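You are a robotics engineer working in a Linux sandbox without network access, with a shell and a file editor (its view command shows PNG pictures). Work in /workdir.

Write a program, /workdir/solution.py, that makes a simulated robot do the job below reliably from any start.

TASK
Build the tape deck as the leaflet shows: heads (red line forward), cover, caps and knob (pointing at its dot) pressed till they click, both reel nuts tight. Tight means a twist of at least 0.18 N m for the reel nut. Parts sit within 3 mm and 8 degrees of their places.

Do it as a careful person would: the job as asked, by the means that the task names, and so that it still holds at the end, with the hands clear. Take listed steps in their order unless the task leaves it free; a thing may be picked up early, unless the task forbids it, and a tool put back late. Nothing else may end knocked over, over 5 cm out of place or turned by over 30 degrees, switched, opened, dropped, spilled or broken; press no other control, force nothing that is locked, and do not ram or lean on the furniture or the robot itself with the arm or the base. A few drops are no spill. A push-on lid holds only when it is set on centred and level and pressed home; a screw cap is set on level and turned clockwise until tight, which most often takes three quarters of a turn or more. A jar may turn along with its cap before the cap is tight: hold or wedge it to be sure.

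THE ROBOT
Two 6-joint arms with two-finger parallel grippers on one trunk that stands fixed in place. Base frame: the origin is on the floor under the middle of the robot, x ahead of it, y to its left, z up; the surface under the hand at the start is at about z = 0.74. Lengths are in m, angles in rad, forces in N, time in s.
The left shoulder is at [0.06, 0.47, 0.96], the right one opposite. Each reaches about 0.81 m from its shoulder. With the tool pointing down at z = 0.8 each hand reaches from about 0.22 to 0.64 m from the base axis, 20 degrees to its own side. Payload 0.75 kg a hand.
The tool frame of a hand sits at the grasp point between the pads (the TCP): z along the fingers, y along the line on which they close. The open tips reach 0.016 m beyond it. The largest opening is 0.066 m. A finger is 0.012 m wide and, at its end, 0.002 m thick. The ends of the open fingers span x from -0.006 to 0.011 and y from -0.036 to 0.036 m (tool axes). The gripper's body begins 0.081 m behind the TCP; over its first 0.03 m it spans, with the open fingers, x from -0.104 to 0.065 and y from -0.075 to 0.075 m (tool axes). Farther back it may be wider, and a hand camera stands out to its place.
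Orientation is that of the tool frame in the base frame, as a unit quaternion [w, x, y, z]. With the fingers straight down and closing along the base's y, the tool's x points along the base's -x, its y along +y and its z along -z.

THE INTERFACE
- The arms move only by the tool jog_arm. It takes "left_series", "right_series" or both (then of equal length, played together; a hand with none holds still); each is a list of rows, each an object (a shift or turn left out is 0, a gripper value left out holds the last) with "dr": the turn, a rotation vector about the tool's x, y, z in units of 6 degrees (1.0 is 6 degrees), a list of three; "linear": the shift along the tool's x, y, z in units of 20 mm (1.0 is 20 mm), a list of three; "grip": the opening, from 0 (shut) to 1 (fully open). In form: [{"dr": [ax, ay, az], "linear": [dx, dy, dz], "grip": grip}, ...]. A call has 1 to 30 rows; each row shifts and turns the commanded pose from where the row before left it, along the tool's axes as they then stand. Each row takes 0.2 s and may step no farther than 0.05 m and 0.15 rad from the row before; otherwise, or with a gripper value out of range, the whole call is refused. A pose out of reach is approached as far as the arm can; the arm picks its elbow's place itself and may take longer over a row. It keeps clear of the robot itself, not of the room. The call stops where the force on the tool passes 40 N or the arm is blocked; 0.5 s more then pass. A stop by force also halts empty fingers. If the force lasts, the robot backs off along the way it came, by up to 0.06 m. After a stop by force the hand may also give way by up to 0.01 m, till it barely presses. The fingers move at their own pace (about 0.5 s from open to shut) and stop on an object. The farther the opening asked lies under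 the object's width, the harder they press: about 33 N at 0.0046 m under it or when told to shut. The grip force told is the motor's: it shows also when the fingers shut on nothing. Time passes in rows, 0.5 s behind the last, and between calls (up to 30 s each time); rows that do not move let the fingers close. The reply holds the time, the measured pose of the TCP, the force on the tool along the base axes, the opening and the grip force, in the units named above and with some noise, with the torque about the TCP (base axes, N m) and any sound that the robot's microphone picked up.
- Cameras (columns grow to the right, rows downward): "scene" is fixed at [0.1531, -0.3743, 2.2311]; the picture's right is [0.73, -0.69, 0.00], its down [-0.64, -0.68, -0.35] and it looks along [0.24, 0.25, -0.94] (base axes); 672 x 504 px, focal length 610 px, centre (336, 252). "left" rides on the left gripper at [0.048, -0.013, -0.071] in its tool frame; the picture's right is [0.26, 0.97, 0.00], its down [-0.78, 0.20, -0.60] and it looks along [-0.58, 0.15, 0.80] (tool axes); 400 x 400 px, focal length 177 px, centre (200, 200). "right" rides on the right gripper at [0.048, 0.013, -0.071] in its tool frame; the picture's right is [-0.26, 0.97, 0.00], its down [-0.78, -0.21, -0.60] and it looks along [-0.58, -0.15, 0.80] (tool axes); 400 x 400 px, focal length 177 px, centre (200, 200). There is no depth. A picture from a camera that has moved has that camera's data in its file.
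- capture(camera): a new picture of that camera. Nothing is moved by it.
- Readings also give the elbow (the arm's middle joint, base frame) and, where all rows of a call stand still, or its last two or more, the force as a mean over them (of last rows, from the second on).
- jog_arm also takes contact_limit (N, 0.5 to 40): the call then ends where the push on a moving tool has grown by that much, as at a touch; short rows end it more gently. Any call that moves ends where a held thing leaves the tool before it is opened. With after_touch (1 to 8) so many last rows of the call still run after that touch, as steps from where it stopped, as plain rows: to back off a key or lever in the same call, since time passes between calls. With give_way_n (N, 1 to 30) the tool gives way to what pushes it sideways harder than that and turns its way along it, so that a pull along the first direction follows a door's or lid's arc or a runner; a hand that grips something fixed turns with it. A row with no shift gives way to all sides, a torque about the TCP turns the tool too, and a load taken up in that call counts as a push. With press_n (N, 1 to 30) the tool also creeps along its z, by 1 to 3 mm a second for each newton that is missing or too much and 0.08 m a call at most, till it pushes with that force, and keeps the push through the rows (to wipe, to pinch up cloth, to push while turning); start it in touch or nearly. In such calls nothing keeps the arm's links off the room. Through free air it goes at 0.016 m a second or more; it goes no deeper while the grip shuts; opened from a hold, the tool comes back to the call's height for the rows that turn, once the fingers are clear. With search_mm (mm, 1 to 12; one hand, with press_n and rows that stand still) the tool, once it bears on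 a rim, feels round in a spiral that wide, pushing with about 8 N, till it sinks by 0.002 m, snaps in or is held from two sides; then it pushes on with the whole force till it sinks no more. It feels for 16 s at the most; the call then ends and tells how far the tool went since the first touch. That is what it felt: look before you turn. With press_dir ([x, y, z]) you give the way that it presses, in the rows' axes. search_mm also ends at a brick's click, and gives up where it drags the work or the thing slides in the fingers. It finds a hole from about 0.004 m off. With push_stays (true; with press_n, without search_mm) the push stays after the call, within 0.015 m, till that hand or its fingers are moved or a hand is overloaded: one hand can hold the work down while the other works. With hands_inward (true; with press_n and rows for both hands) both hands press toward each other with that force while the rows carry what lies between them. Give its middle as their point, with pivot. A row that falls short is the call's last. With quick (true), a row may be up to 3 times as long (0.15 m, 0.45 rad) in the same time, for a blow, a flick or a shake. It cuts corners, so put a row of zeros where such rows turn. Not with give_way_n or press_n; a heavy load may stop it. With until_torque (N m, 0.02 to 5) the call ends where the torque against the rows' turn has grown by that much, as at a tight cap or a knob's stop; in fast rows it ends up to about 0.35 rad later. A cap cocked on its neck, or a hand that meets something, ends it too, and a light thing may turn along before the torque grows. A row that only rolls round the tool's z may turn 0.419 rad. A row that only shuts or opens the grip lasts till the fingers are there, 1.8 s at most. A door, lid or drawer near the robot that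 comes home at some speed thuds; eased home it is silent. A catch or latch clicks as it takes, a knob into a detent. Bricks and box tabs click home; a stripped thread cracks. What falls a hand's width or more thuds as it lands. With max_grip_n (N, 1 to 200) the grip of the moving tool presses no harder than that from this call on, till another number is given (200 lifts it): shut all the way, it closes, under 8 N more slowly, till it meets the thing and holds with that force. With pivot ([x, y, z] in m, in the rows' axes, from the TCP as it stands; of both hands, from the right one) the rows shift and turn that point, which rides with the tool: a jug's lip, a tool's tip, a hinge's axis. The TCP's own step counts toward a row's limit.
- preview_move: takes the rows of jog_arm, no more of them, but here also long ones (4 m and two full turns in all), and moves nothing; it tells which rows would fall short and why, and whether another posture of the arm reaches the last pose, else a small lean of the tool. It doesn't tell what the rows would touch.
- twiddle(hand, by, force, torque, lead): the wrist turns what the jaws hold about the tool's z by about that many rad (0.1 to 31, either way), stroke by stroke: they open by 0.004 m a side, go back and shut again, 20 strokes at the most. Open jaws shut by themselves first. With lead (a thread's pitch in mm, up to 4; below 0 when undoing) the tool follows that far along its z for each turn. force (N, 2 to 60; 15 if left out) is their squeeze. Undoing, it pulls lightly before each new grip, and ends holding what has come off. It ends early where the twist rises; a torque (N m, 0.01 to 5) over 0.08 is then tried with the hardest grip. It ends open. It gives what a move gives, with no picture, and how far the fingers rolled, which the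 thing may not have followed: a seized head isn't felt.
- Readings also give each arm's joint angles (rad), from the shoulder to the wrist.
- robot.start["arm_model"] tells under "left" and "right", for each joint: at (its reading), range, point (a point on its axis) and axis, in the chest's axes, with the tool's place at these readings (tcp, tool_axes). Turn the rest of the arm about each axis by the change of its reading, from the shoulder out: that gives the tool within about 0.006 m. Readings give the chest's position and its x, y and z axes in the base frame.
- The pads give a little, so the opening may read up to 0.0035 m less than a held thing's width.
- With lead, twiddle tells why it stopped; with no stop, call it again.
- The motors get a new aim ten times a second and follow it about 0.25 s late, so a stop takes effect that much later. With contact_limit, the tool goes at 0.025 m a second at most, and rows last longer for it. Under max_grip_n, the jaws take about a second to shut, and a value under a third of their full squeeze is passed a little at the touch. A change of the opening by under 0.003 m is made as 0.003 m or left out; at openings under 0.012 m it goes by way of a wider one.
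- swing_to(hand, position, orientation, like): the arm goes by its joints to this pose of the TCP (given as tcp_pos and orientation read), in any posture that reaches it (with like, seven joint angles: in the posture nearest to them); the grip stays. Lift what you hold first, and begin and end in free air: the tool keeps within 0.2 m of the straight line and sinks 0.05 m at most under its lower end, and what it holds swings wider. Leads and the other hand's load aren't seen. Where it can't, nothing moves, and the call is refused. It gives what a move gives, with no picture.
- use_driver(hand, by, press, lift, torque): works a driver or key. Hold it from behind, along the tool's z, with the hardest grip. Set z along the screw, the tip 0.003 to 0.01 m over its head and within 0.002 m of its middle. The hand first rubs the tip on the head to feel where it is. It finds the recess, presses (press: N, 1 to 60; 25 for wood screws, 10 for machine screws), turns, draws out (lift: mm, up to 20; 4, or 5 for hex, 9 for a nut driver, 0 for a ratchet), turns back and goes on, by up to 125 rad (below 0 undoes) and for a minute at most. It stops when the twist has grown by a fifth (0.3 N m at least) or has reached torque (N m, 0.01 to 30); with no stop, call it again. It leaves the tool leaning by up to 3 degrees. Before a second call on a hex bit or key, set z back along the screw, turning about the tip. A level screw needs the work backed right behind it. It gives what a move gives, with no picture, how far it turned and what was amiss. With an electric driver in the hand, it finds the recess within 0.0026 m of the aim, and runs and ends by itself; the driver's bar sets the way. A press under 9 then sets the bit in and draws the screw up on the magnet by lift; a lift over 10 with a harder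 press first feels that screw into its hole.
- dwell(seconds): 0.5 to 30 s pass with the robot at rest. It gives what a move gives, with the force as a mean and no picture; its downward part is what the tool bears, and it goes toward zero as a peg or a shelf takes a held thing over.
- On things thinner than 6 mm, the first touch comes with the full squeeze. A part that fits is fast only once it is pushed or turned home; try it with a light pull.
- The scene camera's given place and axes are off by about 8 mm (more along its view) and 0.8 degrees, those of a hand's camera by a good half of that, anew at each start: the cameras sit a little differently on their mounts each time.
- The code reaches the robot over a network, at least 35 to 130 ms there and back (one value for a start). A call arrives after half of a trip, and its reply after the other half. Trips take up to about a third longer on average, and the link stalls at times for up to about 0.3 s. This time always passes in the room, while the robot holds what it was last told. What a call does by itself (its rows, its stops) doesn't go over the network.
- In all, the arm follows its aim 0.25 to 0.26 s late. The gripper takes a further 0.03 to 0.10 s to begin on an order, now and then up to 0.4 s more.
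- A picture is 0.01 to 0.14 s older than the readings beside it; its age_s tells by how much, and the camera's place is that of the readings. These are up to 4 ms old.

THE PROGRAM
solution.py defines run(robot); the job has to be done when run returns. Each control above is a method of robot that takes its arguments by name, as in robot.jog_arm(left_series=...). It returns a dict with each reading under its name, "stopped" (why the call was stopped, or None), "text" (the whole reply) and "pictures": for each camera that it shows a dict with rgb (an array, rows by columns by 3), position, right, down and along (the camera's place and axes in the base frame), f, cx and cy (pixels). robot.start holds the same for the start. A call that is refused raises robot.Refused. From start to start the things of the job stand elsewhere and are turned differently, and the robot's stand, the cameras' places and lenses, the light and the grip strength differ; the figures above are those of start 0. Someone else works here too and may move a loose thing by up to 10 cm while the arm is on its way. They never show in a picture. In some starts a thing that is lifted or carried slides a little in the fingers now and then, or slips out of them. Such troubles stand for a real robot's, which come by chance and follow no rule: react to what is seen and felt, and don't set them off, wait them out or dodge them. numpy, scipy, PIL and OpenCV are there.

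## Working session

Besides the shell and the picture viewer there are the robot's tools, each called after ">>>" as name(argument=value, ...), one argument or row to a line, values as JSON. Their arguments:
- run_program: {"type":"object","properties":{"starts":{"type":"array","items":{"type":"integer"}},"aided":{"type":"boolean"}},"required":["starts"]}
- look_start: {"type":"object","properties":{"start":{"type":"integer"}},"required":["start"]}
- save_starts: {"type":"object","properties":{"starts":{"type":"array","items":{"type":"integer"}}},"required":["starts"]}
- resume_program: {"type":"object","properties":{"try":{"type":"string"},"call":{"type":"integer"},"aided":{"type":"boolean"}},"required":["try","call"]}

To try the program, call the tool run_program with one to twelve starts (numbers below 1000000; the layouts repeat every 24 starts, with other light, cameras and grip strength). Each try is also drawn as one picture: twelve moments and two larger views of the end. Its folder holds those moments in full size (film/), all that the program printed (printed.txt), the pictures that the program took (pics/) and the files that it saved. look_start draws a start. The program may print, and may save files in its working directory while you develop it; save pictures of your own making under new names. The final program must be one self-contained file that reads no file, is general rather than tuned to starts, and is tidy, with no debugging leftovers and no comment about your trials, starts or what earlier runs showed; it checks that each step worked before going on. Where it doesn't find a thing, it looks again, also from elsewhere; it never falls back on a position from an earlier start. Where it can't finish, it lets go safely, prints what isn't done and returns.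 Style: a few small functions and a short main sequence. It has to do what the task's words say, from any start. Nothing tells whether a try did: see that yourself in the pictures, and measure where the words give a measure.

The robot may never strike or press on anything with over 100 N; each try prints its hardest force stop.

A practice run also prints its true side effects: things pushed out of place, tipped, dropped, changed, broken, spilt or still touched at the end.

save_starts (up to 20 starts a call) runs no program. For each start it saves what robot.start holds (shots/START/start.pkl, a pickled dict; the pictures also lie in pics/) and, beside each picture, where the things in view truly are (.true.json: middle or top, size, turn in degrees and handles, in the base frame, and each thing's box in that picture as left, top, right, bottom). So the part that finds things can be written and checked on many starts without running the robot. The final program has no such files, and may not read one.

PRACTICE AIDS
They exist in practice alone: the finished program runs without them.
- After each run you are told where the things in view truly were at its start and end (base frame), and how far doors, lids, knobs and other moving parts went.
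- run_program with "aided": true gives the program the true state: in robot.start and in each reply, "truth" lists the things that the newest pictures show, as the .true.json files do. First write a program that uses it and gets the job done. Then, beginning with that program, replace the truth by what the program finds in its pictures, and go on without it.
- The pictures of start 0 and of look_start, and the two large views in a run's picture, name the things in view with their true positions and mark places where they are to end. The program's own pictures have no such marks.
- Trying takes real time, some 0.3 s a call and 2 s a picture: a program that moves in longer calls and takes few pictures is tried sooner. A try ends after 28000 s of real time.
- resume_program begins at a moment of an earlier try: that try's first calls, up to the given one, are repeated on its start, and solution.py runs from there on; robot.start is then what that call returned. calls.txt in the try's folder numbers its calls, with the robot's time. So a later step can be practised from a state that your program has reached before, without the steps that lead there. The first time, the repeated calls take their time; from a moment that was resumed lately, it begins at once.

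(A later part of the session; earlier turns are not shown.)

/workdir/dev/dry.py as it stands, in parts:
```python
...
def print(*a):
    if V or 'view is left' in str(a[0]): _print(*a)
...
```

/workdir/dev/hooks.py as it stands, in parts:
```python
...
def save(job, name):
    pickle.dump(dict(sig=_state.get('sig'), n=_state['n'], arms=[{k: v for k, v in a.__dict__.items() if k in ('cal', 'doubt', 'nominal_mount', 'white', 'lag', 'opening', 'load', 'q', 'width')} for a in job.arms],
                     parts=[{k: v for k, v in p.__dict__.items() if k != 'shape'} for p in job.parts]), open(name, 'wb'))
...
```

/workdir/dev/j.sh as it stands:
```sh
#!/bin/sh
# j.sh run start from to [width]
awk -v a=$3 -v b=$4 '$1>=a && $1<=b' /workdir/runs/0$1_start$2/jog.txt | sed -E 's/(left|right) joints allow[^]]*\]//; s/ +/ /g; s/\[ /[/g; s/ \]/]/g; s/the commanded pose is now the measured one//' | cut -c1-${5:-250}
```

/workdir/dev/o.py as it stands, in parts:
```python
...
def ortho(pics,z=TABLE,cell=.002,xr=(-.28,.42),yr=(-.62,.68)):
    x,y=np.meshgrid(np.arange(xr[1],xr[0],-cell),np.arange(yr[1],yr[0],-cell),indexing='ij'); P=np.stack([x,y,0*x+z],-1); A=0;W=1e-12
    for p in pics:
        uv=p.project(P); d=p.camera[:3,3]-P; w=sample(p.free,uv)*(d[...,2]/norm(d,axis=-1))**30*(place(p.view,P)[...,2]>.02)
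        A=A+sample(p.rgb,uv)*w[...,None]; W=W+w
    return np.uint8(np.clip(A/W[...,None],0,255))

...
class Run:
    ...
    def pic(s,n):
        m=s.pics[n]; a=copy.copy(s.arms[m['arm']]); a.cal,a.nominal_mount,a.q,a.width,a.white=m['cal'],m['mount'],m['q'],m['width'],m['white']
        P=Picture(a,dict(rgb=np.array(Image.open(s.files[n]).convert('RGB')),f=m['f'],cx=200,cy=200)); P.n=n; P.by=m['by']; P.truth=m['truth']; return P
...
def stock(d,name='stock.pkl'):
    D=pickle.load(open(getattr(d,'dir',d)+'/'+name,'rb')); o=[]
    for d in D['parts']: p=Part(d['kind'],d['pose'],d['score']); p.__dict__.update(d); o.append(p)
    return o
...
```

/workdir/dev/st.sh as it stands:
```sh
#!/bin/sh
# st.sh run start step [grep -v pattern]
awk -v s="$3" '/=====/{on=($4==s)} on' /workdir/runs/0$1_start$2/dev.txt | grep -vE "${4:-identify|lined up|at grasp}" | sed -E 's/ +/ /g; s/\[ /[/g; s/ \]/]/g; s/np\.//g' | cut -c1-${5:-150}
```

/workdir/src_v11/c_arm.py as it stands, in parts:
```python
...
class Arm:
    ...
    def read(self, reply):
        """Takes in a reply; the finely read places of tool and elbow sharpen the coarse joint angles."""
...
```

```bash
cd /workdir; cat src/h_*.py src/i_*.py
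```

```text
# ---------------------------------------------------------------- choosing grasps

HOVER = 55 * MM
SPACE = np.array([5, 2.5]) * MM     # room left beside a part by the open fingers: as a rule, and at the least
REGRASP = 2.5
AT_TIP = shift(-TIP_MIDDLE, 0, -TIP)


class Grasps:
    """Tool poses in a part's frame, each with the width that it spans and its cost; at a rim they come from the side."""

    def __init__(self, frames, widths, costs=0., at_rim=False):
        self.frames, self.widths, self.costs, self.at_rim = frames, np.broadcast_to(widths, len(frames)), costs, at_rim


def flank_grasps(kind):
    """Fingers on two flanks, pitched about the line on which they close, and reaching more or less far down."""
    shape = SHAPES[kind]
    sides = {'knob': turn(EZ, np.arange(0, 360, 15) * DEG), 'cover': shift(z=14 * MM) @ YAWS[[9, 27]]}.get(kind, YAWS[:1])
    if kind.endswith('head'):
        sides = np.r_[YAWS[::9], shift(z=-4 * MM) @ turn(EX, [np.pi / 2, -np.pi / 2])]
    side, pitch, depth = grid(range(len(sides)), np.arange(-180, 180, 7.5 if shape.is_round else 10) * DEG, [-.3, .1, .4, .7])
    frames = sides[side] @ turn(EY, np.pi + pitch) @ shift(z=depth * min(shape.size[2] / 2, .01)) @ AT_TIP
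    widths = shape.size[0] if shape.is_round else np.ptp(frames[:, :3, 1] @ shape.hull.T, axis=1)
    return Grasps(frames, widths, .7 - depth + 3 * (abs(frames[:, 2, 1]) > .5) * (1.7 - depth))


def hub_grasps(kind):
    """The fingertips in two of a reel's windows, as deep as the tape lets them, on either side of its hub."""
    depth = 2 * MM if kind == 'full reel' else 5 * MM
    spin, pitch = grid([0, np.pi], np.arange(-50, 51, 5) * DEG)
    corner = shift(x=5 * MM * np.clip(pitch / (25 * DEG), -1, 1))
    frames = shift(1.2 * depth + MM, 0, 6 * MM - depth) @ turn(EZ, spin) @ turn(EY, np.pi + pitch) @ corner @ AT_TIP
    over_spokes = -pitch * np.cos(spin)
    return Grasps(frames, 42 * MM, 6 * ramp(over_spokes, 20 * DEG, 45 * DEG))


def rim_grasps():
    """A reel's rim between the fingers, best at a spoke; they slope down towards the hub to keep the hand off the table."""
    spin, slope, side = grid(np.arange(-60, 60, 5) * DEG, np.radians([25, 29, 33, 38]), [np.pi / 2, -np.pi / 2])
    width = 12 * MM * (1 + np.sin(slope)) / np.cos(slope)
    frames = (turn(EZ, np.pi + spin) @ shift(-63.5 * MM, 0, -6 * MM) @ turn(EY, np.pi / 2 + slope)
              @ shift(-width / 2, 0, 12 * MM) @ turn(EZ, side) @ AT_TIP)
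    return Grasps(frames, width, 3 * slope + ramp(abs(spin), 5 * DEG, 20 * DEG), True)


def rim_holds():
    """How the reel lies between the fingers once it is lifted, its far side drooping a little."""
    frames = shift(-42 * MM, 0, 2 * MM) @ turn(EY, 93 * DEG) @ turn(EZ, [np.pi / 2, -np.pi / 2]) @ AT_TIP
    return Grasps(frames, 12 * MM, at_rim=True)


def fingertip_pushes():
    """The shut fingers with their lowest corner just over a point."""
    pitch, roll = grid(np.arange(-45, 46, 7.5) * DEG, np.radians([-30, -15, 0, 15, 30]))
    frames = shift(z=3 * MM) @ turn(EX, roll) @ turn(EY, np.pi + pitch) @ shift(x=4 * MM * np.sign(pitch)) @ AT_TIP
    return Grasps(frames, 0., 3 * abs(roll))


def spun(pose):
    """The turn about a round part's axis that brings its y level."""
    return turn(EZ, np.arctan2(pose[2, 1], pose[2, 0]))


def alike(kind, pose):
    """All poses in which the part looks and works the same."""
    if not SHAPES[kind].is_round or kind == 'knob':
        return pose[None]
    if kind in REELS:
        return pose @ YAWS[::12]
    poses = pose @ spun(pose) @ YAWS
    return poses if kind in ONE_WAY_UP or pose[2, 2] > .9 else np.r_[poses, poses @ turn(EX, np.pi)]


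class Reaches:
    """How the arm can get at a part in each of some poses with each of some grasps."""

    def __init__(self, arm, poses, grasps, room, slantwise=False, load=None):
        """The hand comes and goes from above or, if it may, slantwise along its fingers; load is the part's hull."""
        self.arm, self.grasps, self.poses, self.room = arm, grasps, poses, room
        size = len(poses), len(grasps.frames)
        self.cost, self.q = np.full(size, np.inf), np.zeros(size + (6,), np.float32)
        self.way, self.space = np.zeros(size + (3,), np.float32), np.zeros(size)
        steep = (poses[:, 2, :3] @ grasps.frames[:, :3, 2].T < -.42) & (abs(poses[:, 2, :3] @ grasps.frames[:, :3, 1].T) < .55)
        wrists = grasps.frames[:, :3, 3] - HAND * grasps.frames[:, :3, 2]
        near = np.array([norm(place(pose, wrists) - arm.cal[:3], axis=1) < norm(ELBOW) + FOREARM + .01 for pose in poses])
        options = np.argwhere(near & (steep | grasps.at_rim))
        for batch in np.array_split(options, len(options) // 1000 + 1):
            for slanted_way in [True] if grasps.at_rim else [False, True][:1 + slantwise]:
                self.consider(*batch.T, slanted_way, load)

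    def posture(self, tools, ways):
        """The better wrist posture for each tool pose and the way to it, with its cost."""
        q = self.arm.solve(tools)
        cost = strain(q)
        for way in [ways, EZ][:1 + self.grasps.at_rim]:
            over = self.arm.solve(frame(p=HOVER * way) @ tools)
            cost = np.maximum(cost, strain(over)) + np.where(abs(q - over).max(-1) < .7, 0, np.inf)
        return q[np.arange(len(q)), cost.argmin(1)], cost.min(1)

    def leeway(self, tools, ways, width, loads):
        """The space that the fingers have beside the part on their way; zero where something is in that way."""
        room, i, space = self.room, np.arange(len(tools)), np.zeros(len(tools))
        for height in (0, .01, .02, .035, HOVER):
            lift = frame(p=height * ways[i])
            free = room.fingers(lift @ tools[i], OPEN if height == HOVER else width + 2 * SPACE[1])
            if height in (0, HOVER):
                free = np.minimum(free, room.clearance(lift @ tools[i], width))
            if loads is not None and height:
                free = np.minimum(free, room.above(place(lift, loads[i]), 0).min(-1))
            i = i[free > MM]
        roomy = np.min([room.fingers(frame(p=h * ways[i]) @ tools[i], width + 2 * SPACE[0], 2) for h in (0, .015)], 0) > MM
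        space[i] = np.where(roomy, *SPACE)
        return space

    def consider(self, p, g, slantwise, load):
        tools = self.poses[p] @ self.grasps.frames[g]
        ways = -tools[:, :3, 2] if slantwise else np.broadcast_to(EZ, (len(p), 3))
        q, cost = self.posture(tools, ways)
        if not self.grasps.at_rim:
            gaze = angle_between(-tools[:, 2, :3], self.arm.mount()[:3, 2])
            cost += 2.4 * (1 + tools[:, 2, 2]) + 4 * abs(tools[:, 2, 1]) + .3 * gaze ** 2 + slantwise
        space = np.zeros(len(p))
        for width in np.unique(self.grasps.widths.round(4)):
            i = np.nonzero((cost < self.cost[p, g]) & (abs(self.grasps.widths[g] - width) < 1e-4))[0]
            space[i] = self.leeway(tools[i], ways[i], width, None if load is None else place(self.poses[p[i]], load))
        cost += np.select([space == SPACE[0], space > 0], [0, 1.2], np.inf)
        cost[space > 0] += ramp(self.room.body(tools[space > 0], 6), .012, 0)
        i = cost < self.cost[p, g]
        self.cost[p[i], g[i]], self.q[p[i], g[i]], self.way[p[i], g[i]], self.space[p[i], g[i]] = cost[i], q[i], ways[i], space[i]

    def best(self, extra=0.):
        """The cheapest move, given what else each pose or grasp costs."""
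        total = self.cost + extra
        return Move(self, np.unravel_index(total.argmin(), total.shape), total.min())


class Move:
    """One way for an arm to get at a part; the empty hand comes and goes along way."""

    def __init__(self, reaches, index, cost):
        self.arm, self.cost, self.pose, self.q = reaches.arm, cost, reaches.poses[index[0]].copy(), np.float64(reaches.q[index])
        self.grasp, self.width = reaches.grasps.frames[index[1]], reaches.grasps.widths[index[1]]
        self.way, self.opening = reaches.way[index], self.width + 2 * reaches.space[index]
        self.at_rim = reaches.grasps.at_rim

    def tool(self, offset=np.zeros(3)):
        return frame(p=offset) @ self.pose @ self.grasp


def cheapest(moves):
    return min(moves, key=lambda move: move.cost)


def free_places(part, room, arms, yaws):
    """Spots to put a part down, near it or within both arms' reach, and at which of the yaws it has room there."""
    half = part.shape.size[:2] / 2 + 5 * MM
    x, y = grid(np.arange(room.edge, .2, .01), np.arange(-.6, .61, .01))
    spots = np.c_[x, y, np.where(over_deck(np.c_[x, y]), 0, TABLE)]
    footprints = place(yaws, box_points(*np.c_[-half, half] / MM, (0, 0), 10))
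    level = np.array([(abs(room.above(spots[:, None] + F, 2)) < MM).all(1) & (x + F[:, 0].min() > room.edge + .012)
                      for F in footprints]).T
    crowding = sum(ramp(room.above(spots[:, None] + circle(half[0] + r, 20), 2), 0, -r - .005).mean(1) for r in (.005, .02, .04))
    left, right = (np.maximum(norm(spots[:, :2] - arm.cal[:2], axis=1), .5) for arm in arms)
    distances = [norm(spots[:, :2] - part.middle[:2], axis=1), np.maximum(left, right) + over_deck(spots),
                 np.maximum(left, right + .06), np.maximum(left + .06, right), np.maximum(left, right) + ~over_deck(spots)]
    chosen = np.unique([np.where(level.any(1), d + .25 * crowding - .03 * level.mean(1), np.inf).argmin() for d in distances])
    return spots[chosen], level[chosen]


def stop_ways(part):
    """The ways in which a part may be put down between two grasps, upright first."""
    ways = rests(part.kind)
    if part.kind.endswith('head'):
        return [ways[1], *ways[3:]]
    if part.pose[2, 2] > .9 or part.kind in REELS:
        return ways[:1]
    spin = inv(spun(part.pose)) if part.kind == 'knob' else np.eye(4)
    return ways[:1] + [lying(part.shape, turn(EY, angle) @ spin) for angle in (np.pi / 2, -np.pi / 2)]


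class Plan:
    """The cheapest ways to bring a part to its goal, putting it down between grasps where one grasp won't do."""

    def __init__(self, arms, part, step, room, whim=0.):
        """With whim, chance has a say among grasps that are nearly as good as the best."""
        self.arms, self.part, self.room, self.whim, self.stops = arms, part, room, whim, None
        self.grasps = hub_grasps(part.kind) if part.kind in REELS else flank_grasps(part.kind)
        self.goals = [shift(z=h) @ step.poses for h in step.releases]
        if part.kind == 'full reel' and part.on_stand():
            self.grasps, self.goals = rim_holds(), [shift(z=h * MM) @ step.poses for h in (11.5, 12.5, 13.5)]
        self.onward = {arm: self.to_goal(arm, self.grasps, self.goals[::2])[0] for arm in arms}

    def to_goal(self, arm, grasps, goals):
        """What it costs each grasp to end at the goal or just above it, and the best move of all."""
        options = [(Reaches(arm, poses, grasps, self.room), 250 * (poses[0, 2, 3] - goals[0][0, 2, 3])) for poses in goals]
        return np.min([r.cost.min(0) + extra for r, extra in options], 0), cheapest(r.best(extra) for r, extra in options)

    def add_stops(self):
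        """Works out, for places to put the part down, what it costs to go on from them."""
        ways, yaws = stop_ways(self.part), YAWS[::2]
        spots, level = free_places(self.part, self.room, self.arms, yaws)
        self.stops = np.concatenate([frame(p=spot) @ yaws @ way for spot in spots for way in ways])
        self.cramped = np.where(np.repeat(level, len(ways), 0), 0, np.inf).reshape(-1, 1)
        costs = {arm: Reaches(arm, self.stops, self.grasps, self.room).cost + self.cramped for arm in self.arms}
        for _ in range(3):
            self.after = REGRASP + np.min([(costs[a] + self.grasps.costs + self.onward[a]).min(1) for a in self.arms], 0)
            if len(self.goals[0]) > 1:
                upright = self.after.reshape(-1, len(yaws))[::len(ways)]
                upright[:] = upright.min(1, keepdims=True)
            for arm in self.arms:
                self.onward[arm] = np.minimum(self.onward[arm], (costs[arm] + self.after[:, None]).min(0))

    def first_move(self):
        part, grasps = self.part, rim_grasps() if self.grasps.at_rim else self.grasps
        loose = part.shape.hull if part.middle[2] < TRAY + 2 * MM else None
        reaches = [Reaches(arm, alike(part.kind, part.pose), grasps, self.room, loose is not None, loose) for arm in self.arms]
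        chance = self.whim * RANDOM.random(reaches[0].cost.shape) ** .1
        while True:
            move = cheapest(r.best(grasps.costs + chance + np.resize(self.onward[r.arm], len(grasps.frames))) for r in reaches)
            if self.stops is not None or grasps.at_rim or move.cost < 2 + REGRASP:
                break
            self.add_stops()
        return move

    def to_stop(self, arm, held):
        if self.stops is None:
            self.add_stops()
        after = np.minimum(self.after, 30)[:, None] + self.cramped
        return cheapest(Reaches(arm, shift(z=h) @ self.stops, held, self.room).best(after + 250 * h) for h in (0, 1.5 * MM, 3 * MM))

    def next_move(self, move, finish=True):
        """Where to take the part that is held as in that move, and whether that is its goal."""
        held = Grasps(move.grasp[None], move.width, at_rim=move.at_rim)
        final = best = self.to_goal(move.arm, held, self.goals)[1]
        if not held.at_rim and (final.cost > 2 + REGRASP or self.stops is not None or not finish):
            best = cheapest([self.to_stop(move.arm, held)] + [final] * finish)
        if np.isinf(best.cost):
            raise Trouble(f'no place for the {self.part.kind}')
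        return best, best is final


def touch_moves(arms, part, room, whim, offsets):
    """The cheapest ways to set the shut fingertips on a part's top, at each of some offsets from its middle."""
    pushes, moves = fingertip_pushes(), []
    for arm, spot in product(arms, np.r_[part.middle[:2], part.top()] + offsets):
        reaches = Reaches(arm, frame(p=spot) @ YAWS, pushes, room, len(offsets) > 1)
        cost = reaches.cost + pushes.costs
        order = np.argsort(cost + whim * RANDOM.random(cost.shape), axis=None)[:min(40, np.isfinite(cost).sum())]
        moves += [Move(reaches, index, cost[index]) for index in zip(*np.unravel_index(order, cost.shape))]
    if not moves:
        raise Unreachable('there is no way to get at it')
    return moves


def best_drag(plan):
    """A touch on a part, best behind its middle lest it tip, and a free shift from there that makes it easiest to grasp."""
    part, room, offsets = plan.part, plan.room, circle(1, 24)[:, None] * np.arange(1, 16)[:, None] * .01
    moves = touch_moves(plan.arms, part, room, 5, np.r_[[[0, 0, 0]], circle(.22 * part.shape.size[0], 8)])
    middles, costs = part.middle + offsets, []
    open_ground = ((room.above(offsets[:, :, None] + place(part.pose, .7 * part.shape.hull), 0) > 0).all(-1)
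                   & (room.above(middles, 0) < .03) & (middles[..., 0] > room.edge + .04))
    for move in moves:
        tools, ahead = frame(p=offsets) @ move.tool(), unit(offsets) @ (move.pose[:3, 3] - part.middle)
        free = (open_ground & (ahead < MM) & (room.fingers(tools, 0) > 2 * MM) & (room.body(tools) > 7 * MM)
                & (abs(move.arm.solve(tools) - move.q).max(-1) < .8).any(-1))
        cost = move.cost + 6 * ramp(room.body(tools, 6), .025, .005) + 3 * ramp(ahead, -4 * MM, 0)
        costs.append(np.maximum.accumulate(np.where(free, cost, np.inf), 1)[:, 2::3])
    possible = np.isfinite(costs).any(0)
    ends, costs = offsets[:, 2::3][possible], np.array(costs)[:, possible]
    if not len(ends):
        raise Unreachable('it is hemmed in')
    poses = np.concatenate(frame(p=ends)[:, None] @ alike(part.kind, part.pose)[::3])
    ease = sum(np.exp(-(Reaches(arm, poses, plan.grasps, room).cost + plan.onward[arm]) / 2) for arm in plan.arms)
    ease = ease.reshape(len(ends), -1).sum(1)
    if ease.any():
        worth = np.log(ease + 1e-30) - 15 * norm(ends, axis=1) - .5 * costs.min(0)
    else:
        worth = .5 * norm(ends, axis=1) - norm(part.middle + ends - moves[0].arm.cal[:3], axis=1)
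    return moves[costs[:, worth.argmax()].argmin()], ends[worth.argmax()]


def turning_move(arms, poses, room):
    """The cheapest grasp on the knob that can follow it through all these poses."""
    grasps, moves = flank_grasps('knob'), []
    for reaches in (Reaches(arm, poses, grasps, room) for arm in arms):
        smooth = abs(np.diff(reaches.q, axis=0)).max((0, 2)) < .3
        first = (np.arange(len(poses)) == 0)[:, None]
        moves.append(reaches.best(np.where(first & smooth, reaches.cost.max(0) + grasps.costs, np.inf)))
    if np.isinf(cheapest(moves).cost):
        raise Trouble('no way to turn the knob')
    return cheapest(moves)


def pulling_move(arm, spindle, room):
    """The cheapest grasp low on a spindle, best with one finger before it and one behind it."""
    grasps, poses = flank_grasps('spindle'), frame(p=np.r_[spindle, 15] * MM) @ YAWS
    move = Reaches(arm, poses, grasps, room).best(3 * grasps.costs + 5 * abs(poses[:, :1, 0]))
    if np.isinf(move.cost):
        raise Trouble('no way to slide the deck')
    return move


def screw_stroke(arms, pose, room):
    """The longest clockwise sweep round a nut, as the move that begins it and the joint angles along it."""
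    grasps, options = flank_grasps('reel nut'), []
    poses = pose @ YAWS[::-1]
    for arm in arms:
        reaches = Reaches(arm, poses, grasps, room)
        for first, g in np.argwhere(np.isfinite(reaches.cost)):
            turns = (first + np.arange(13)) % len(poses)
            q, cost = reaches.q[turns, g], reaches.cost[turns, g]
            steps = np.argmin(np.r_[np.isfinite(cost[1:]) & (abs(np.diff(q, axis=0)).max(1) < .45), False])
            if steps:
                options.append((cost[:steps + 1].mean() + grasps.costs[g] + 20 / steps, reaches, (first, g), steps))
    if not options:
        raise Trouble('no way to turn the nut')
    cost, reaches, index, steps = min(options, key=lambda option: option[0])
    return Move(reaches, index, cost), steps * 10 * DEG


# ---------------------------------------------------------------- the leaflet's steps

POSTS = GUIDE_POSTS + [PINCH_POST]
NUT_TIGHT = 37 * MM


class Step:
    """A kind of part, the place of its middle, how far it slides into that place (all mm), and whether it clicks."""

    def __init__(self, kind, spot, height, slide, clicks=False):
        self.kind, self.goal, self.slide, self.clicks = kind, frame(p=np.r_[spot, height] * MM), slide * MM, clicks
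        self.poses = self.goal @ YAWS if kind in REELS else alike(kind, self.goal)
        self.home = NUT_TIGHT if kind == 'reel nut' else height * MM
        self.releases = np.array([-2.5, 0, 2.5] if clicks else [0, 1.5, 3] if slide < 20 else [0, 2.5, 5, 7.5]) * MM

    def askew(self, pose):
        """By what angle a part at this place is turned from how it belongs."""
        return angle_between(self.poses[:, :3, 0], pose[:3, 0]).min()


STEPS = ([Step(kind, socket, 20, 8, True) for kind, socket in zip(('erase head', 'record head', 'play head'), SOCKETS)]
         + [Step('cover', SOCKETS[1], 17.5, 30, True), Step('knob', KNOB_SHAFT, 10, 10.5, True)]
         + [Step('spacer', post, 5, 33) for post in POSTS]
         + [Step(kind, post, 17, 23) for kind, post in zip(('guide roller', 'guide roller', 'pinch roller'), POSTS)]
         + [Step('cap', post, 30.5, 9, True) for post in POSTS]
         + [Step('reel table', spindle, 8, 37) for spindle in SPINDLES]
         + [Step(kind, spindle, 22, 21) for kind, spindle in zip(REELS, SPINDLES)]
         + [Step('reel nut', spindle, 44, 2.5) for spindle in SPINDLES])
```

```bash
cd /workdir; dev/st.sh 38 110 16 '^$' 230 | head -90; cat /tmp/stock038.txt
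```

```text
1043 2233 ===== 16 full reel
1050 2253 identify full reel 1.20 []
1050 2253 inspected full reel [103.06 319.89 -32.5] -> full reel [102.78 319.97 -32.5] up [0. 0. 1.] score 1.20
1050 2253 move left tool z [0.06 -0.9 -0.42] x [1. 0.07 -0.] way [-0.06 0.9 0.42] cost 1.5
1053 2265 hover full reel score 1.01 moved [0.74 1.41 0.]
1058 2273 at grasp, miss in tool [-1.08 0.03 -0.33 -3.21 -1.83 1.32]
1059 2274 gripped 16.3 of 18.8 miss in tool [-0.78 1.7 0.48 -12.39 1.73 -3.17]
1060 2276 next True [58. 80. 33.5] up [0. 0. 1.] tool z [-0. -1. -0.05] cost 0.0
1061 2278 PRINT Trouble with the full reel: it has slipped out of the fingers.
1061 2278 TROUBLE it has slipped out of the fingers
1065 2288 deck 0.99 [-0.15 -0.05 -0. -0. 0. -0.29]
1073 2308 identify full reel 0.12 []
1073 2308 inspected full reel [95.74 174.97 -68.5] -> full reel [90.99 175.08 -71.99] up [-0.54 -0.77 0.34] score 0.12
1079 2313 seek full reel 3
1088 2332 seek full reel 4
1127 2416 seek full reel 18 [53 234 -68] 0.96
1136 2437 identify full reel 1.26 []
1136 2437 inspected full reel [53.63 234.8 -68.5] -> full reel [53.62 235.14 -68.5] up [0. 0. 1.] score 1.26
1142 2450 identify full reel 1.25 []
1142 2450 inspected full reel [53.62 235.14 -68.5] -> full reel [53.62 235.21 -68.5] up [0. 0. 1.] score 1.25
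1142 2450 move left tool z [0.03 -0.17 -0.98] x [0.19 -0.97 0.17] way [0. 0. 1.] cost 1.0
1145 2460 hover full reel score 1.26 moved [0.65 -0.12 0.]
1151 2470 at grasp, miss in tool [1.22 -0.44 -1.2 0.32 2.51 -0.69]
1154 2474 gripped 40.0 of 42.0 miss in tool [0.62 -1.99 -1.35 6.15 5.96 2.9]
1156 2476 gauge 0.97 was 0.54 shift [1.17 0.03 -0.28] turn [0. -0.35 0.] w 40.0
1156 2476 next True [58. 80. 22.] up [0. 0. 1.] tool z [-0.06 -0.16 -0.98] cost 0.1
1157 2479 PRINT Trouble with the full reel: it has slipped out of the fingers.
1157 2479 TROUBLE it has slipped out of the fingers
1161 2490 deck 0.99 [-0.5 -0.47 -0. -0. 0. -0.33]
1168 2503 examined full reel [-0.12 1.3 18.04 0. 0. 23.15] score 0.01
1171 2514 deck 0.99 [-0.27 -0.45 -0. -0. 0. -0.69]
1178 2530 identify full reel 0.12 []
1178 2530 inspected full reel [71.17 92.78 6.] -> full reel [67.55 108.96 4.93] up [-0.16 -0.15 0.98] score 0.12
1184 2540 seek full reel 3
1193 2560 seek full reel 4
1234 2647 seek full reel 18
1272 2714 seek full reel 18
1311 2782 seek full reel 18
1319 2796 seek full reel 4
1359 2884 seek full reel 18
1397 2950 seek full reel 18
1436 3018 seek full reel 18 [75 -94 22] 0.24
1442 3032 identify full reel 0.10 []
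1442 3032 inspected full reel [75.59 -94.37 22.22] -> full reel [74.39 -102.2 6.] up [0. 0. 1.] score 0.10
1451 3052 seek full reel 4
1490 3137 seek full reel 18
1528 3202 seek full reel 18
1567 3272 seek full reel 18
1575 3286 seek full reel 4
1614 3373 seek full reel 18
1649 3436 FAILED dev time limit
107 missing [] was [] unconfirmed ['pinch roller [161 277 -58] 0.63']
110 missing [] was [] unconfirmed ['guide roller [ 183 -144  -67] 1.41']
```

```bash
cd /workdir; cat src/c_*.py
```

```text
# ---------------------------------------------------------------- an arm with its camera

PLAY = np.array([4, 9, 4, 2.5, 2.5, 2]) * MM        # how far each joint trails its aim by friction, rad
SLACK = np.array([15, 32, 15, 12, 12, 10]) * MM     # a step back that surely reverses each joint
SAG = np.array([0, 8.5, 0, 0, 0, 0]) * MM
STIFFNESS = np.array([150, 270, 350, 80, 100, 50])  # N m per rad
TRAVEL_COST = np.array([1, 1, 1, .5, .5, .35])


def rows_between(A, B):
    """Rows of jog_arm that lead from pose A to pose B."""
    x = untwist(inv(A) @ B)
    n = int(max(norm(x[:3]) / .047, norm(x[3:]) / .145)) + 1
    return [{'linear': (twist(-x * i / n)[:3, :3] @ x[:3] / n / .02).tolist(), 'dr': (x[3:] / n / (6 * DEG)).tolist()}
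            for i in range(n)]


class Arm:
    """Moves one arm. Its calibration holds base pose (6), joint offsets (6) and camera mounting (6)."""

    def __init__(self, robot, name, heard):
        """Both arms note in heard what snaps in or pops out."""
        self.robot, self.name, self.side = robot, name, 1 if name == 'right' else -1
        self.signs = np.array([self.side, 1, 1, self.side, 1, self.side])
        self.shoulder = np.array([.06, -.47 * self.side, .96])
        self.lag, self.opening, self.load, self.heard = np.zeros(6), OPEN, None, heard
        self.read(robot.start)
        picture = robot.start['pictures'][name]
        axes = Rotation.from_matrix(np.array([picture[k] for k in ('right', 'down', 'along')]).T).as_matrix()
        self.nominal_mount = inv(forward(self.q)) @ frame(axes, picture['position'] - self.shoulder)
        self.guess_deck(np.array([.49, -.11, .812]))

    def guess_deck(self, middle):
        """Starts the calibration afresh, with the deck about there in the robot's frame."""
        self.cal = np.r_[self.shoulder - middle, np.zeros(15)]
        self.doubt = np.diag(np.r_[.05, .05, .01, .003, .003, .05, 1e-4, [.05] * 5, [.005] * 3, [.008] * 3] ** 2)

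    def read(self, reply):
        """Takes in a reply; the finely read places of tool and elbow sharpen the coarse joint angles."""
        self.reply, get = reply, lambda key: np.array(reply[f'{self.name}_{key}'])
        tool = frame(Rotation.from_quat(np.roll(get('orientation'), -1)).as_matrix(), get('tcp_pos') - self.shoulder)
        coarse = np.delete(get('joint angles'), 2) * self.signs

        def misfit(q):
            elbow, M = links(q)
            return np.r_[untwist(inv(tool) @ M) * [8, 8, 8, .7, .7, .7], q - coarse,
                         8 * (elbow[:3, 3] + self.shoulder - get('elbow'))]
        error, J = slopes(misfit, coarse)
        self.q = coarse - np.linalg.lstsq(J, error, rcond=None)[0]
        self.width = float(get('gripper_width'))
        return reply

    def tool(self, q=None, cal=None):
        """True tool pose at the joint readings q."""
        q, cal = self.q if q is None else q, self.cal if cal is None else cal
        return twist(cal[:6]) @ forward(q + cal[6:12])

    def mount(self, cal=None):
        return self.nominal_mount @ twist((self.cal if cal is None else cal)[12:])

    def outlines(self):
        """Point sets that stand for this arm and its load in a Room."""
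        elbow, wrist = place(twist(self.cal[:6]) @ links(self.q)[0], [0, 0, 0]), place(self.tool(), -HAND * EZ)
        forearm = np.concatenate([joint + circle(.06) + .05 * EZ for joint in (elbow, wrist)])
        return [forearm, place(self.tool(), HULL), place(self.tool(), self.load)]

    def solve(self, tools):
        """Joint readings, shape (..., 2, 6), that put the tool there; NaN beyond reach or limits."""
        q = inverse(inv(twist(self.cal[:6])) @ tools) - self.cal[6:12]
        q[~((q > LOW) & (q < HIGH)).all(-1)] = np.nan
        near = np.isfinite(q[..., 0]) & (tools[..., None, 0, 3] < self.cal[0] + .36)
        q[near] = np.where(clear_of_self(forward(q[near]))[:, None], q[near], np.nan)
        return q

    def nearest(self, tool, q=None):
        """The joint readings for a tool pose that lie next to q."""
        q = self.q if q is None else q
        options = inverse(inv(twist(self.cal[:6])) @ tool) - self.cal[6:12]
        options = q + (options - q + np.pi) % (2 * np.pi) - np.pi
        best = options[np.argmin(np.nan_to_num(abs(options - q).sum(1), nan=99))]
        if not ((best > LOW - .07) & (best < HIGH + .05)).all():
            raise Trouble('a pose is out of reach')
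        return best

    def jog(self, rows, **options):
        """Plays rows; it is trouble if the held part is lost, or if the hand meets something while it is not meant to press."""
        for i in range(0, len(rows), 30):
            reply = self.read(self.robot.jog_arm(**{self.name + '_series': rows[i:i + 30]}, **options))
            stopped = reply['stopped'] or ''
            self.heard += re.findall(r'\b(snap|pop)\b', reply['text'])
            if stopped or 'press_n' in options:
                self.lag = SAG
            if self.load is not None and (self.width < .4 * self.opening or 'left the tool' in stopped):
                self.load = None
                raise Trouble('it has slipped out of the fingers')
            if ('passed its limit' in stopped or 'blocked' in stopped) and not {'press_n', 'contact_limit'} & set(options):
                raise Trouble(f'the {self.name} hand has met something')
            if stopped:
                break
        return self.reply

    @property
    def clicked(self):
        return self.heard[-1:] == ['snap']

    def follow(self, path, **options):
        """Leads the joints through a path, aiming ahead of it by their friction."""
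        rows, last, aim = [], self.q, forward(self.q + self.lag - SAG)
        for q in path:
            self.lag = np.clip(self.lag + 12 * np.sign(q - last) * np.maximum(abs(q - last) - 1e-3, 0), -PLAY, PLAY)
            last, before, aim = q, aim, forward(q + self.lag - SAG)
            rows += rows_between(before, aim)
        return self.jog(rows + [{}], **options)

    def line(self, goal, step=.02, **options):
        """Moves the tool straight to a pose."""
        start, path = self.tool(), [self.q]
        x = untwist(inv(start) @ goal)
        n = int(max(norm(x[:3]) / step, norm(x[3:]) / .12)) + 1
        for i in range(1, n + 1):
            path.append(self.nearest(start @ twist(x * i / n), path[-1]))
        return self.follow(path[1:], **options)

    def rise(self, height, **options):
        return self.line(shift(z=height) @ self.tool(), **options)

    def settle(self, goal, tolerance=.9 * MM, tries=5, point=(0, 0, TIP)):
        """Brings a point of the tool to where the goal pose has it, every joint's play taken up for going down."""
        target = self.nearest(goal)
        sinking = self.nearest(shift(z=-2 * MM) @ goal) - target
        way = np.where(sinking > 0, 1, -1)
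        for attempt in range(tries):
            miss = place(goal, point) - place(self.tool(), point)
            if attempt and norm(miss * [1, 1, .5]) < tolerance:
                return True
            share = 1 if attempt == 0 or norm(miss) > 3 * MM else .6
            before = self.q + self.lag - SAG
            self.lag = way * PLAY
            aim = self.q + share * (target - self.q) + self.lag - SAG
            poses = forward(np.array([before] + [aim - way * SLACK * k for k in (1, 1, .3, 0)]))
            self.jog([row for A, B in zip(poses, poses[1:]) for row in rows_between(A, B)] + [{}])
        return False

    def press(self, force, rows=2, way=-EZ, **options):
        """Pushes with a force, then takes the push off again."""
        if not self.jog([{}] * rows, press_n=force, press_dir=(way @ self.tool()[:3, :3]).tolist(), **options)['stopped']:
            self.ease_off(way)

    def ease_off(self, way=-EZ):
        """A stop at the slightest touch draws the arm's aim back to where the tool is."""
        self.jog([{'linear': (.4 * way @ self.tool()[:3, :3]).tolist()}], contact_limit=.5)

    def bear_down(self, force):
        """Pushes hard on what the hand touches; the aim leans so that the soft joints add no push to the side."""
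        J = slopes(lambda q: self.tool(q)[:3, 3], self.q)[1]
        way = unit(-J / STIFFNESS @ J[2])
        self.press(min(-force * way[2], 30), 14, way)

    def pull(self, goal, force):
        """Aims so that the tool, held back at the goal, pulls with about that force; tells what it feels and how far it trails."""
        aim = self.nearest(goal) + force @ slopes(lambda q: self.tool(q)[:3, 3], self.q)[1] / STIFFNESS
        self.jog(rows_between(forward(self.q + self.lag - SAG), forward(aim - SAG)) + [{}])
        self.lag = aim - self.q
        return np.array(self.reply[self.name + '_force']), norm((self.tool(aim) - self.tool())[:3, 3])

    def route(self, goal, room):
        """A joint path to the goal, arched as much as it takes to clear the room."""
        t = np.linspace(0, 1, 60)[:, None]
        plain = [-size * np.eye(6)[joint] for size in (0, .06, .12, .2, .3, .45, .6) for joint in (1, 2)]
        wild = np.linspace(.1, 1, 400)[:, None] * RANDOM.normal([0, -.5, -.3, 0, 0, 0], [.3, .4, .6, .5, .7, .5], (400, 6))
        for arch in [*plain, *wild]:
            path = self.q + t * (goal - self.q) + arch * np.minimum(1, 5 * np.minimum(t, 1 - t))
            path[:, 2] = np.maximum(path[:, 2], min(self.q[2], goal[2], .5))
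            free = room.clearance(self.tool(path), self.opening, self.load)
            wanted = np.minimum(.03, np.minimum(free[0] + t[:, 0] * .15, free[-1] + (1 - t[:, 0]) * .15) - .004)
            within = (path > np.minimum(LOW, self.q) - .08) & (path < np.maximum(HIGH, self.q) + .06)
            if (free > wanted).all() and within.all() and clear_of_self(forward(path[10:-10])).all():
                break
        else:
            raise Trouble('no free way')
        tools = forward(path)
        size = np.max([norm(np.diff(tools[:, :3, 3], axis=0), axis=1) / .04, abs(np.diff(path, axis=0)).max(1) / .2,
                       norm(np.diff(tools[:, :3, :3], axis=0), axis=(1, 2)) / .19], 0)
        gone = np.r_[0, np.cumsum(size + 1e-9)]
        marks = np.linspace(0, gone[-1], int(gone[-1]) + 2)[1:]
        return np.stack([np.interp(marks, gone, joint) for joint in path.T], 1)

    def travel(self, goal, room):
        for attempt in range(4):
            self.follow(self.route(goal, room))
            if abs(self.q - goal).max() < .08:
                return
        raise Trouble(f'the {self.name} arm does not get where it should')

    def park(self, room):
        goal = np.r_[-.25 * self.side, -.75, 1.9, self.q[3:]]
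        if abs(self.q - goal).max() > .1:
            self.travel(goal, room)

    def grip(self, width, **options):
        self.opening, self.load = min(width, OPEN), None
        if abs(self.width - self.opening) > MM:
            self.jog([{'grip': self.opening / OPEN}], **options)

    def aim_camera(self, target, distance, room, direction=-EZ, heading=None):
        """Joint readings that show the target above the fingertips, seen as nearly along direction as may be."""
        azimuth, slant, roll, extra = grid(np.arange(16) * np.pi / 8, np.arange(0, 61, 10) * DEG, np.arange(18) * np.pi / 9, [0, .04, .1])
        rays = turn(EZ, azimuth) @ turn(EY, np.pi - slant) @ turn(EZ, roll)
        tools = frame(p=target) @ rays @ shift(z=-distance - extra) @ turn(EX, -.25) @ inv(self.mount())
        q = self.solve(tools)
        beam = np.stack(grid([-.012, 0, .012], [-.012, 0, .012], np.arange(-.15, -.03, .008)), -1)
        beams = place(frame(p=target) @ rays[::54], beam).reshape(-1, 9, len(beam) // 9, 3)
        hidden = ((room.above(beams, 0) < 0) | (beams[..., ::2] < self.cal[:3:2] + PLATFORM + .01).all(-1)).any(2).mean(1)
        cost = 6 * angle_between(rays[:, :3, 2], direction) + 30 * extra + 8 * np.repeat(hidden, 54)
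        cost = cost[:, None] + .5 * abs(q - self.q) @ TRAVEL_COST + .7 * strain(q)
        if heading is not None:
            cost += 3 * angle_between(-rays[:, :3, 1], np.array([np.cos(heading), np.sin(heading), 0]))[:, None]
        order = np.argsort(cost.ravel())[:np.isfinite(cost).sum()]
        for batch in np.array_split(order, 12):
            free = batch[room.clearance(tools[batch // 2], self.opening) > .025]
            if len(free):
                return q.reshape(-1, 6)[free[0]]
        raise Trouble('no view of that place')

    def snap(self):
        return Picture(self, self.robot.capture(camera=self.name)['pictures'][self.name])
```

```bash
cd /workdir; for d in runs/03[1-8]*; do n=$(grep -c "slipped out" $d/printed.txt 2>/dev/null); [ "$n" != 0 ] && echo "$d $(grep 'PRINT Trouble.*slipped out' $d/*.txt $d/files/*.txt 2>/dev/null | sed 's/.*with the //; s/: it has.*//' | tr '\n' ';')"; done; ls runs/038*start110; cat dev/st.sh
```

```text
after0.pkl
after1.pkl
after10.pkl
after11.pkl
after12.pkl
after13.pkl
after14.pkl
after15.pkl
after16.pkl
after17.pkl
after18.pkl
after19.pkl
after2.pkl
after3.pkl
after4.pkl
after5.pkl
after6.pkl
after7.pkl
after8.pkl
after9.pkl
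calls.txt
dev.txt
film
film.png
jog.txt
meta.pkl
pics
printed.txt
solution.py
stock.pkl
#!/bin/sh
# st.sh run start step [grep -v pattern]
awk -v s="$3" '/=====/{on=($4==s)} on' /workdir/runs/0$1_start$2/dev.txt | grep -vE "${4:-identify|lined up|at grasp}" | sed -E 's/ +/ /g; s/\[ /[/g; s/ \]/]/g; s/np\.//g' | cut -c1-${5:-150}
```

```bash
cd /workdir; for d in runs/0[23]*; do [ -f $d/dev.txt ] || continue; n=$(grep -c "TROUBLE it has slipped out" $d/dev.txt); s=$(grep -c SLID $d/dev.txt); [ "$n" != 0 ] && echo "$d slid=$s $(grep 'PRINT Trouble.*slipped out' $d/dev.txt | sed 's/.*with the //; s/: it has.*//' | tr '\n' ';')"; done; dev/j.sh 38 110 1059 1061 400; dev/j.sh 38 110 1154 1157 400
```

```text
runs/025_start75 slid=1 pinch roller;
runs/025_start79 slid=0 reel nut;
runs/025_start84 slid=3 record head;record head;
runs/025_start86 slid=1 cap;cap;
runs/025_start88 slid=5 reel table;reel table;
runs/025_start92 slid=2 cover;reel table;
runs/026_start84 slid=2 record head;
runs/031_start101 slid=2 reel table;
runs/031_start105 slid=1 cap;reel table;
runs/031_start109 slid=2 record head;
runs/031_start98 slid=2 play head;empty reel;
runs/038_start107 slid=3 guide roller;
runs/038_start110 slid=2 full reel;full reel;reel nut;
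1059 2274.4 l grip 1 q [208 875 1606 -1186 1323 -2244] tip [99.65 368.65 -33.53] w 16.3 F [0.0, 1.7, 4.9] T [-0.41, -0.02, -0.02] G 33.1 | 
1060 2275.9 l follow 4 q [200 745 1651 -1154 1351 -2329] tip [95.4 365.26 14.18] w 11.8 F [0.7, 0.6, -3.7] T [0.1, -0.02, 0.03] G 33.1 | 
1061 2278.2 l follow 8 stopped in row 5 (left hand): the held thing left the tool;  q [-99 666 1683 -1501 1337 -2302] tip [94.47 216.15 90.24] w 0.0 F [-0.4, -0.1, 0.4] T [0.03, -0.05, 0.01] G 25.8 | / stopped in row 5 (left hand): the held thing left the tool; the commanded pose is now the measured one
1154 2474.3 l grip 1 q [-446 640 1667 -202 730 -2042] tip [56.13 236.43 -62.68] w 40.0 F [2.2, -0.5, -0.1] T [0.04, -0.02, -0.01] G 32.5 | 
1155 2475.9 l follow 4 q [-446 533 1654 -180 863 -2078] tip [52.43 237.46 -11.72] w 40.0 F [0.7, 0.3, -4.1] T [-0.01, -0.01, 0.0] G 33.1 | 
1157 2479.3 l follow 10 stopped in row 9 (left hand): the held thing left the tool;  q [-658 761 850 -147 1440 -1912] tip [71.3 93.74 97.6] w 0.0 F [-2.5, 2.1, -0.8] T [0.01, -0.06, 0.0] G 26.5 | / heard: thud / stopped in row 9 (left hand): the held thing left the tool; the commanded pose is now the measured one
```

```bash
cd /workdir; ls runs/038_start110/film | head -20; tail -30 runs/038_start110/printed.txt | cut -c1-250; cat dev/o.py | head -80
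```

```text
00_0s.png
01_79s.png
02_168s.png
03_384s.png
04_752s.png
05_1165s.png
06_1431s.png
07_1970s.png
08_2694s.png
09_3501s.png
10_3888s.png
11_4359s.png
FAILED 16 dev time limit
import os,glob,json,pickle,time,sys,copy
from PIL import Image
for _f in sorted(glob.glob('/workdir/src/*.py')): exec(compile(open(_f).read(),_f,'exec'))
np.set_printoptions(precision=3, suppress=True, linewidth=220)
def say(*a): print(*a)
class FakeRobot:
    def __init__(s,n): s.start=pickle.load(open(f'/workdir/shots/{n%24}/start.pkl','rb'))
def loadrun(run,start=None,own=False):
    d=glob.glob(f'/workdir/runs/{run:03d}_start{"*" if start is None else start}')[0] if isinstance(run,int) else run
    D=pickle.load(open(d+'/dump.pkl','rb')); n=int(d.split('start')[-1].split('_')[0]); arms={}
    for k,v in D['arms'].items():
        a=arms[k]=Arm(FakeRobot(n),k,[]); a.cal,a.doubt,a.nominal_mount=v['cal'],v['doubt'],v['nominal_mount']
    pics=[]
    for i,p in enumerate(D['pics']):
        a=arms[p['arm']]; a.q,a.width=p['q'],p['width']; c=a.cal
        if own: a.cal=p['cal']
        P=Picture(a,dict(rgb=p['rgb'],f=p['f'],cx=200,cy=200)); P.tag=p['tag']; P.index=i; P.cal0=p['cal']; pics.append(P); a.cal=c
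    return arms,pics,D
def truth(n): return json.load(open(glob.glob(f'/workdir/shots/{n%24}/pics/*scene*.true.json')[0]))['things']
def montage(ims, cols, name='/tmp/m.png'):
    h = max(i.shape[0] for i in ims); w = max(i.shape[1] for i in ims)
    W = np.zeros((h * ((len(ims) + cols - 1) // cols), w * cols, 3), np.uint8)
    for k, i in enumerate(ims): W[k // cols * h:k // cols * h + i.shape[0], k % cols * w:k % cols * w + i.shape[1]] = i
    Image.fromarray(W).save(name)
def overlay(p,pts=(),k=1,text='',centre=None,rad=None,size=200,gamma=1):
    if centre is None: A=np.array([[k,0,(k-1)/2],[0,k,(k-1)/2.]]); n=int(400*k)
    else:
        Y=place(p.view,np.array(centre)); u=p.pixels(Y); k=size/2/(rad/norm(Y)*p.focal*(norm(Y)/Y[2])**1.5); n=size; A=np.array([[k,0,n/2-k*u[0]],[0,k,n/2-k*u[1]]])
    im=cv2.warpAffine(255*(p.rgb/255)**gamma,A,(n,n),flags=cv2.INTER_CUBIC).clip(0,255).astype(np.uint8)
    for X,c in zip(pts,[(255,0,255),(0,255,255),(0,255,0),(255,255,0)]*20):
        X=np.asarray(X)
        if not len(X): continue
        uv=X if X.shape[-1]==2 else p.project(X)
        for u in np.clip(uv@A[:,:2].T+A[:,2],-99,3000): cv2.circle(im,np.int32(u*16),11,c,-1,cv2.LINE_AA,4)
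    cv2.putText(im,str(text),(3,13),0,.45,(255,255,0),1); return im

_loadrun=loadrun
def loadrun(run,start=None,own=False):
    arms,pics,D=_loadrun(run,start,own)
    for p,d in zip(pics,D['pics']): p.truth=d.get('truth')
    for a in arms.values(): a.white=D['arms'][a.name].get('white') if D['arms'][a.name].get('white') is not None else plate_colour([p for p in pics if p.arm is a][:8]) if any(p.arm is a for p in pics) else None
    return arms,pics,D

NAME={'roller spacer':'spacer','roller cap':'cap','head cover':'cover'}
def seen_edges(shape,M,p):
    E=shape.edges; eye=place(inv(M),p.camera[:3,3]); f=lambda n:((eye-E[:,:3])*n).sum(1)>0
    a,b=f(E[:,6:9]),f(E[:,9:12]); return place(M,E[(a^b)|(a&b&(E[:,12]>0)),:3])
def marks(shape,M,p):
    o=[np.zeros((0,3))]; eye=place(inv(M),p.camera[:3,3])
    for k,S in shape.spots.items():
        if k in('red','steel') and k!=shape.paint: o.append(place(M,S[(S[:,6]>0)&(((eye-S[:,:3])*S[:,3:6]).sum(1)>0),:3]))
    if 'green' in shape.spots and shape.paint!='green': o.append(place(M,[[0,0,-.018]]))
    return np.concatenate(o)
def show(shape,M,p,text='',size=160,gamma=.8):
    return overlay(p,[seen_edges(shape,M,p),marks(shape,M,p)],text=text,centre=M[:3,3],rad=shape.size.max()*.6+.012,size=size,gamma=gamma)

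def ortho(pics,z=TABLE,cell=.002,xr=(-.28,.42),yr=(-.62,.68)):
    x,y=np.meshgrid(np.arange(xr[1],xr[0],-cell),np.arange(yr[1],yr[0],-cell),indexing='ij'); P=np.stack([x,y,0*x+z],-1); A=0;W=1e-12
    for p in pics:
        uv=p.project(P); d=p.camera[:3,3]-P; w=sample(p.free,uv)*(d[...,2]/norm(d,axis=-1))**30*(place(p.view,P)[...,2]>.02)
        A=A+sample(p.rgb,uv)*w[...,None]; W=W+w
    return np.uint8(np.clip(A/W[...,None],0,255))

def runfolder(run,start): return glob.glob(f'/workdir/runs/{run:03d}_start{start}*')[0]
def metas(run,start):
    f=open(runfolder(run,start)+'/meta.pkl','rb'); o=[]
    while True:
        try: o.append(pickle.load(f))
        except Exception: return o
class Run:
    def __init__(s,run,start):
        s.dir=runfolder(run,start); s.meta=metas(run,start); s.pics={m['n']:m for m in s.meta if m.get('pic')}; s.files=dict(zip(s.pics,sorted(glob.glob(s.dir+'/pics/*.png'),key=lambda f:int(os.path.basename(f).split('_')[0]))[-len(s.pics):])); s.robot=FakeRobot(start); s.arms={k:Arm(s.robot,k,[]) for k in('left','right')}
    def pic(s,n):
        m=s.pics[n]; a=copy.copy(s.arms[m['arm']]); a.cal,a.nominal_mount,a.q,a.width,a.white=m['cal'],m['mount'],m['q'],m['width'],m['white']
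        P=Picture(a,dict(rgb=np.array(Image.open(s.files[n]).convert('RGB')),f=m['f'],cx=200,cy=200)); P.n=n; P.by=m['by']; P.truth=m['truth']; return P
    def by(s,word): return [n for n,m in s.pics.items() if word in m['by']]

def note(**k): pass
def stock(d,name='stock.pkl'):
    D=pickle.load(open(getattr(d,'dir',d)+'/'+name,'rb')); o=[]
```

```bash
cd /workdir; cat > /tmp/a.py <<'E'
exec(open('/workdir/dev/o.py').read())
R=Run(38,110)
ns=[n for n in R.pics if 1193<=n<=1235]
print(len(ns), ns)
pics=[R.pic(n) for n in ns]
o=ortho(pics)
Image.fromarray(o).resize((o.shape[1]*2//1,o.shape[0]*2//1)).save('/tmp/m.png')
b=stock(R,'after15.pkl')
for p in b: print(p.kind,np.int32(p.middle*1e3),p.fitted)
E
OMP_NUM_THREADS=1 python3 /tmp/a.py
```

```text
19 [1193, 1196, 1198, 1200, 1202, 1204, 1206, 1208, 1210, 1212, 1216, 1218, 1221, 1223, 1225, 1227, 1230, 1232, 1234]
leaflet [325 -13  54] False
right tray [ -70 -307  -68] False
left tray [-108  311  -68] False
empty reel [ 126 -289  -32] False
full reel [103 319 -32] False
reel nut [-159 -446  -65] False
reel nut [ -40 -431  -65] False
erase head [-67  49  19] True
record head [-68  14  20] True
play head [-68 -24  20] True
cover [-67  11  18] True
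knob [-103  125    9] True
spacer [-39 137   4] True
spacer [ -40 -137    5] True
spacer [-92 -93   5] True
guide roller [-39 137  17] True
guide roller [ -40 -137   17] True
pinch roller [-92 -93  17] True
cap [-40 137  30] True
cap [ -40 -137   30] True
cap [-92 -93  31] True
reel table [57 80  7] True
reel table [ 58 -79   8] True
```

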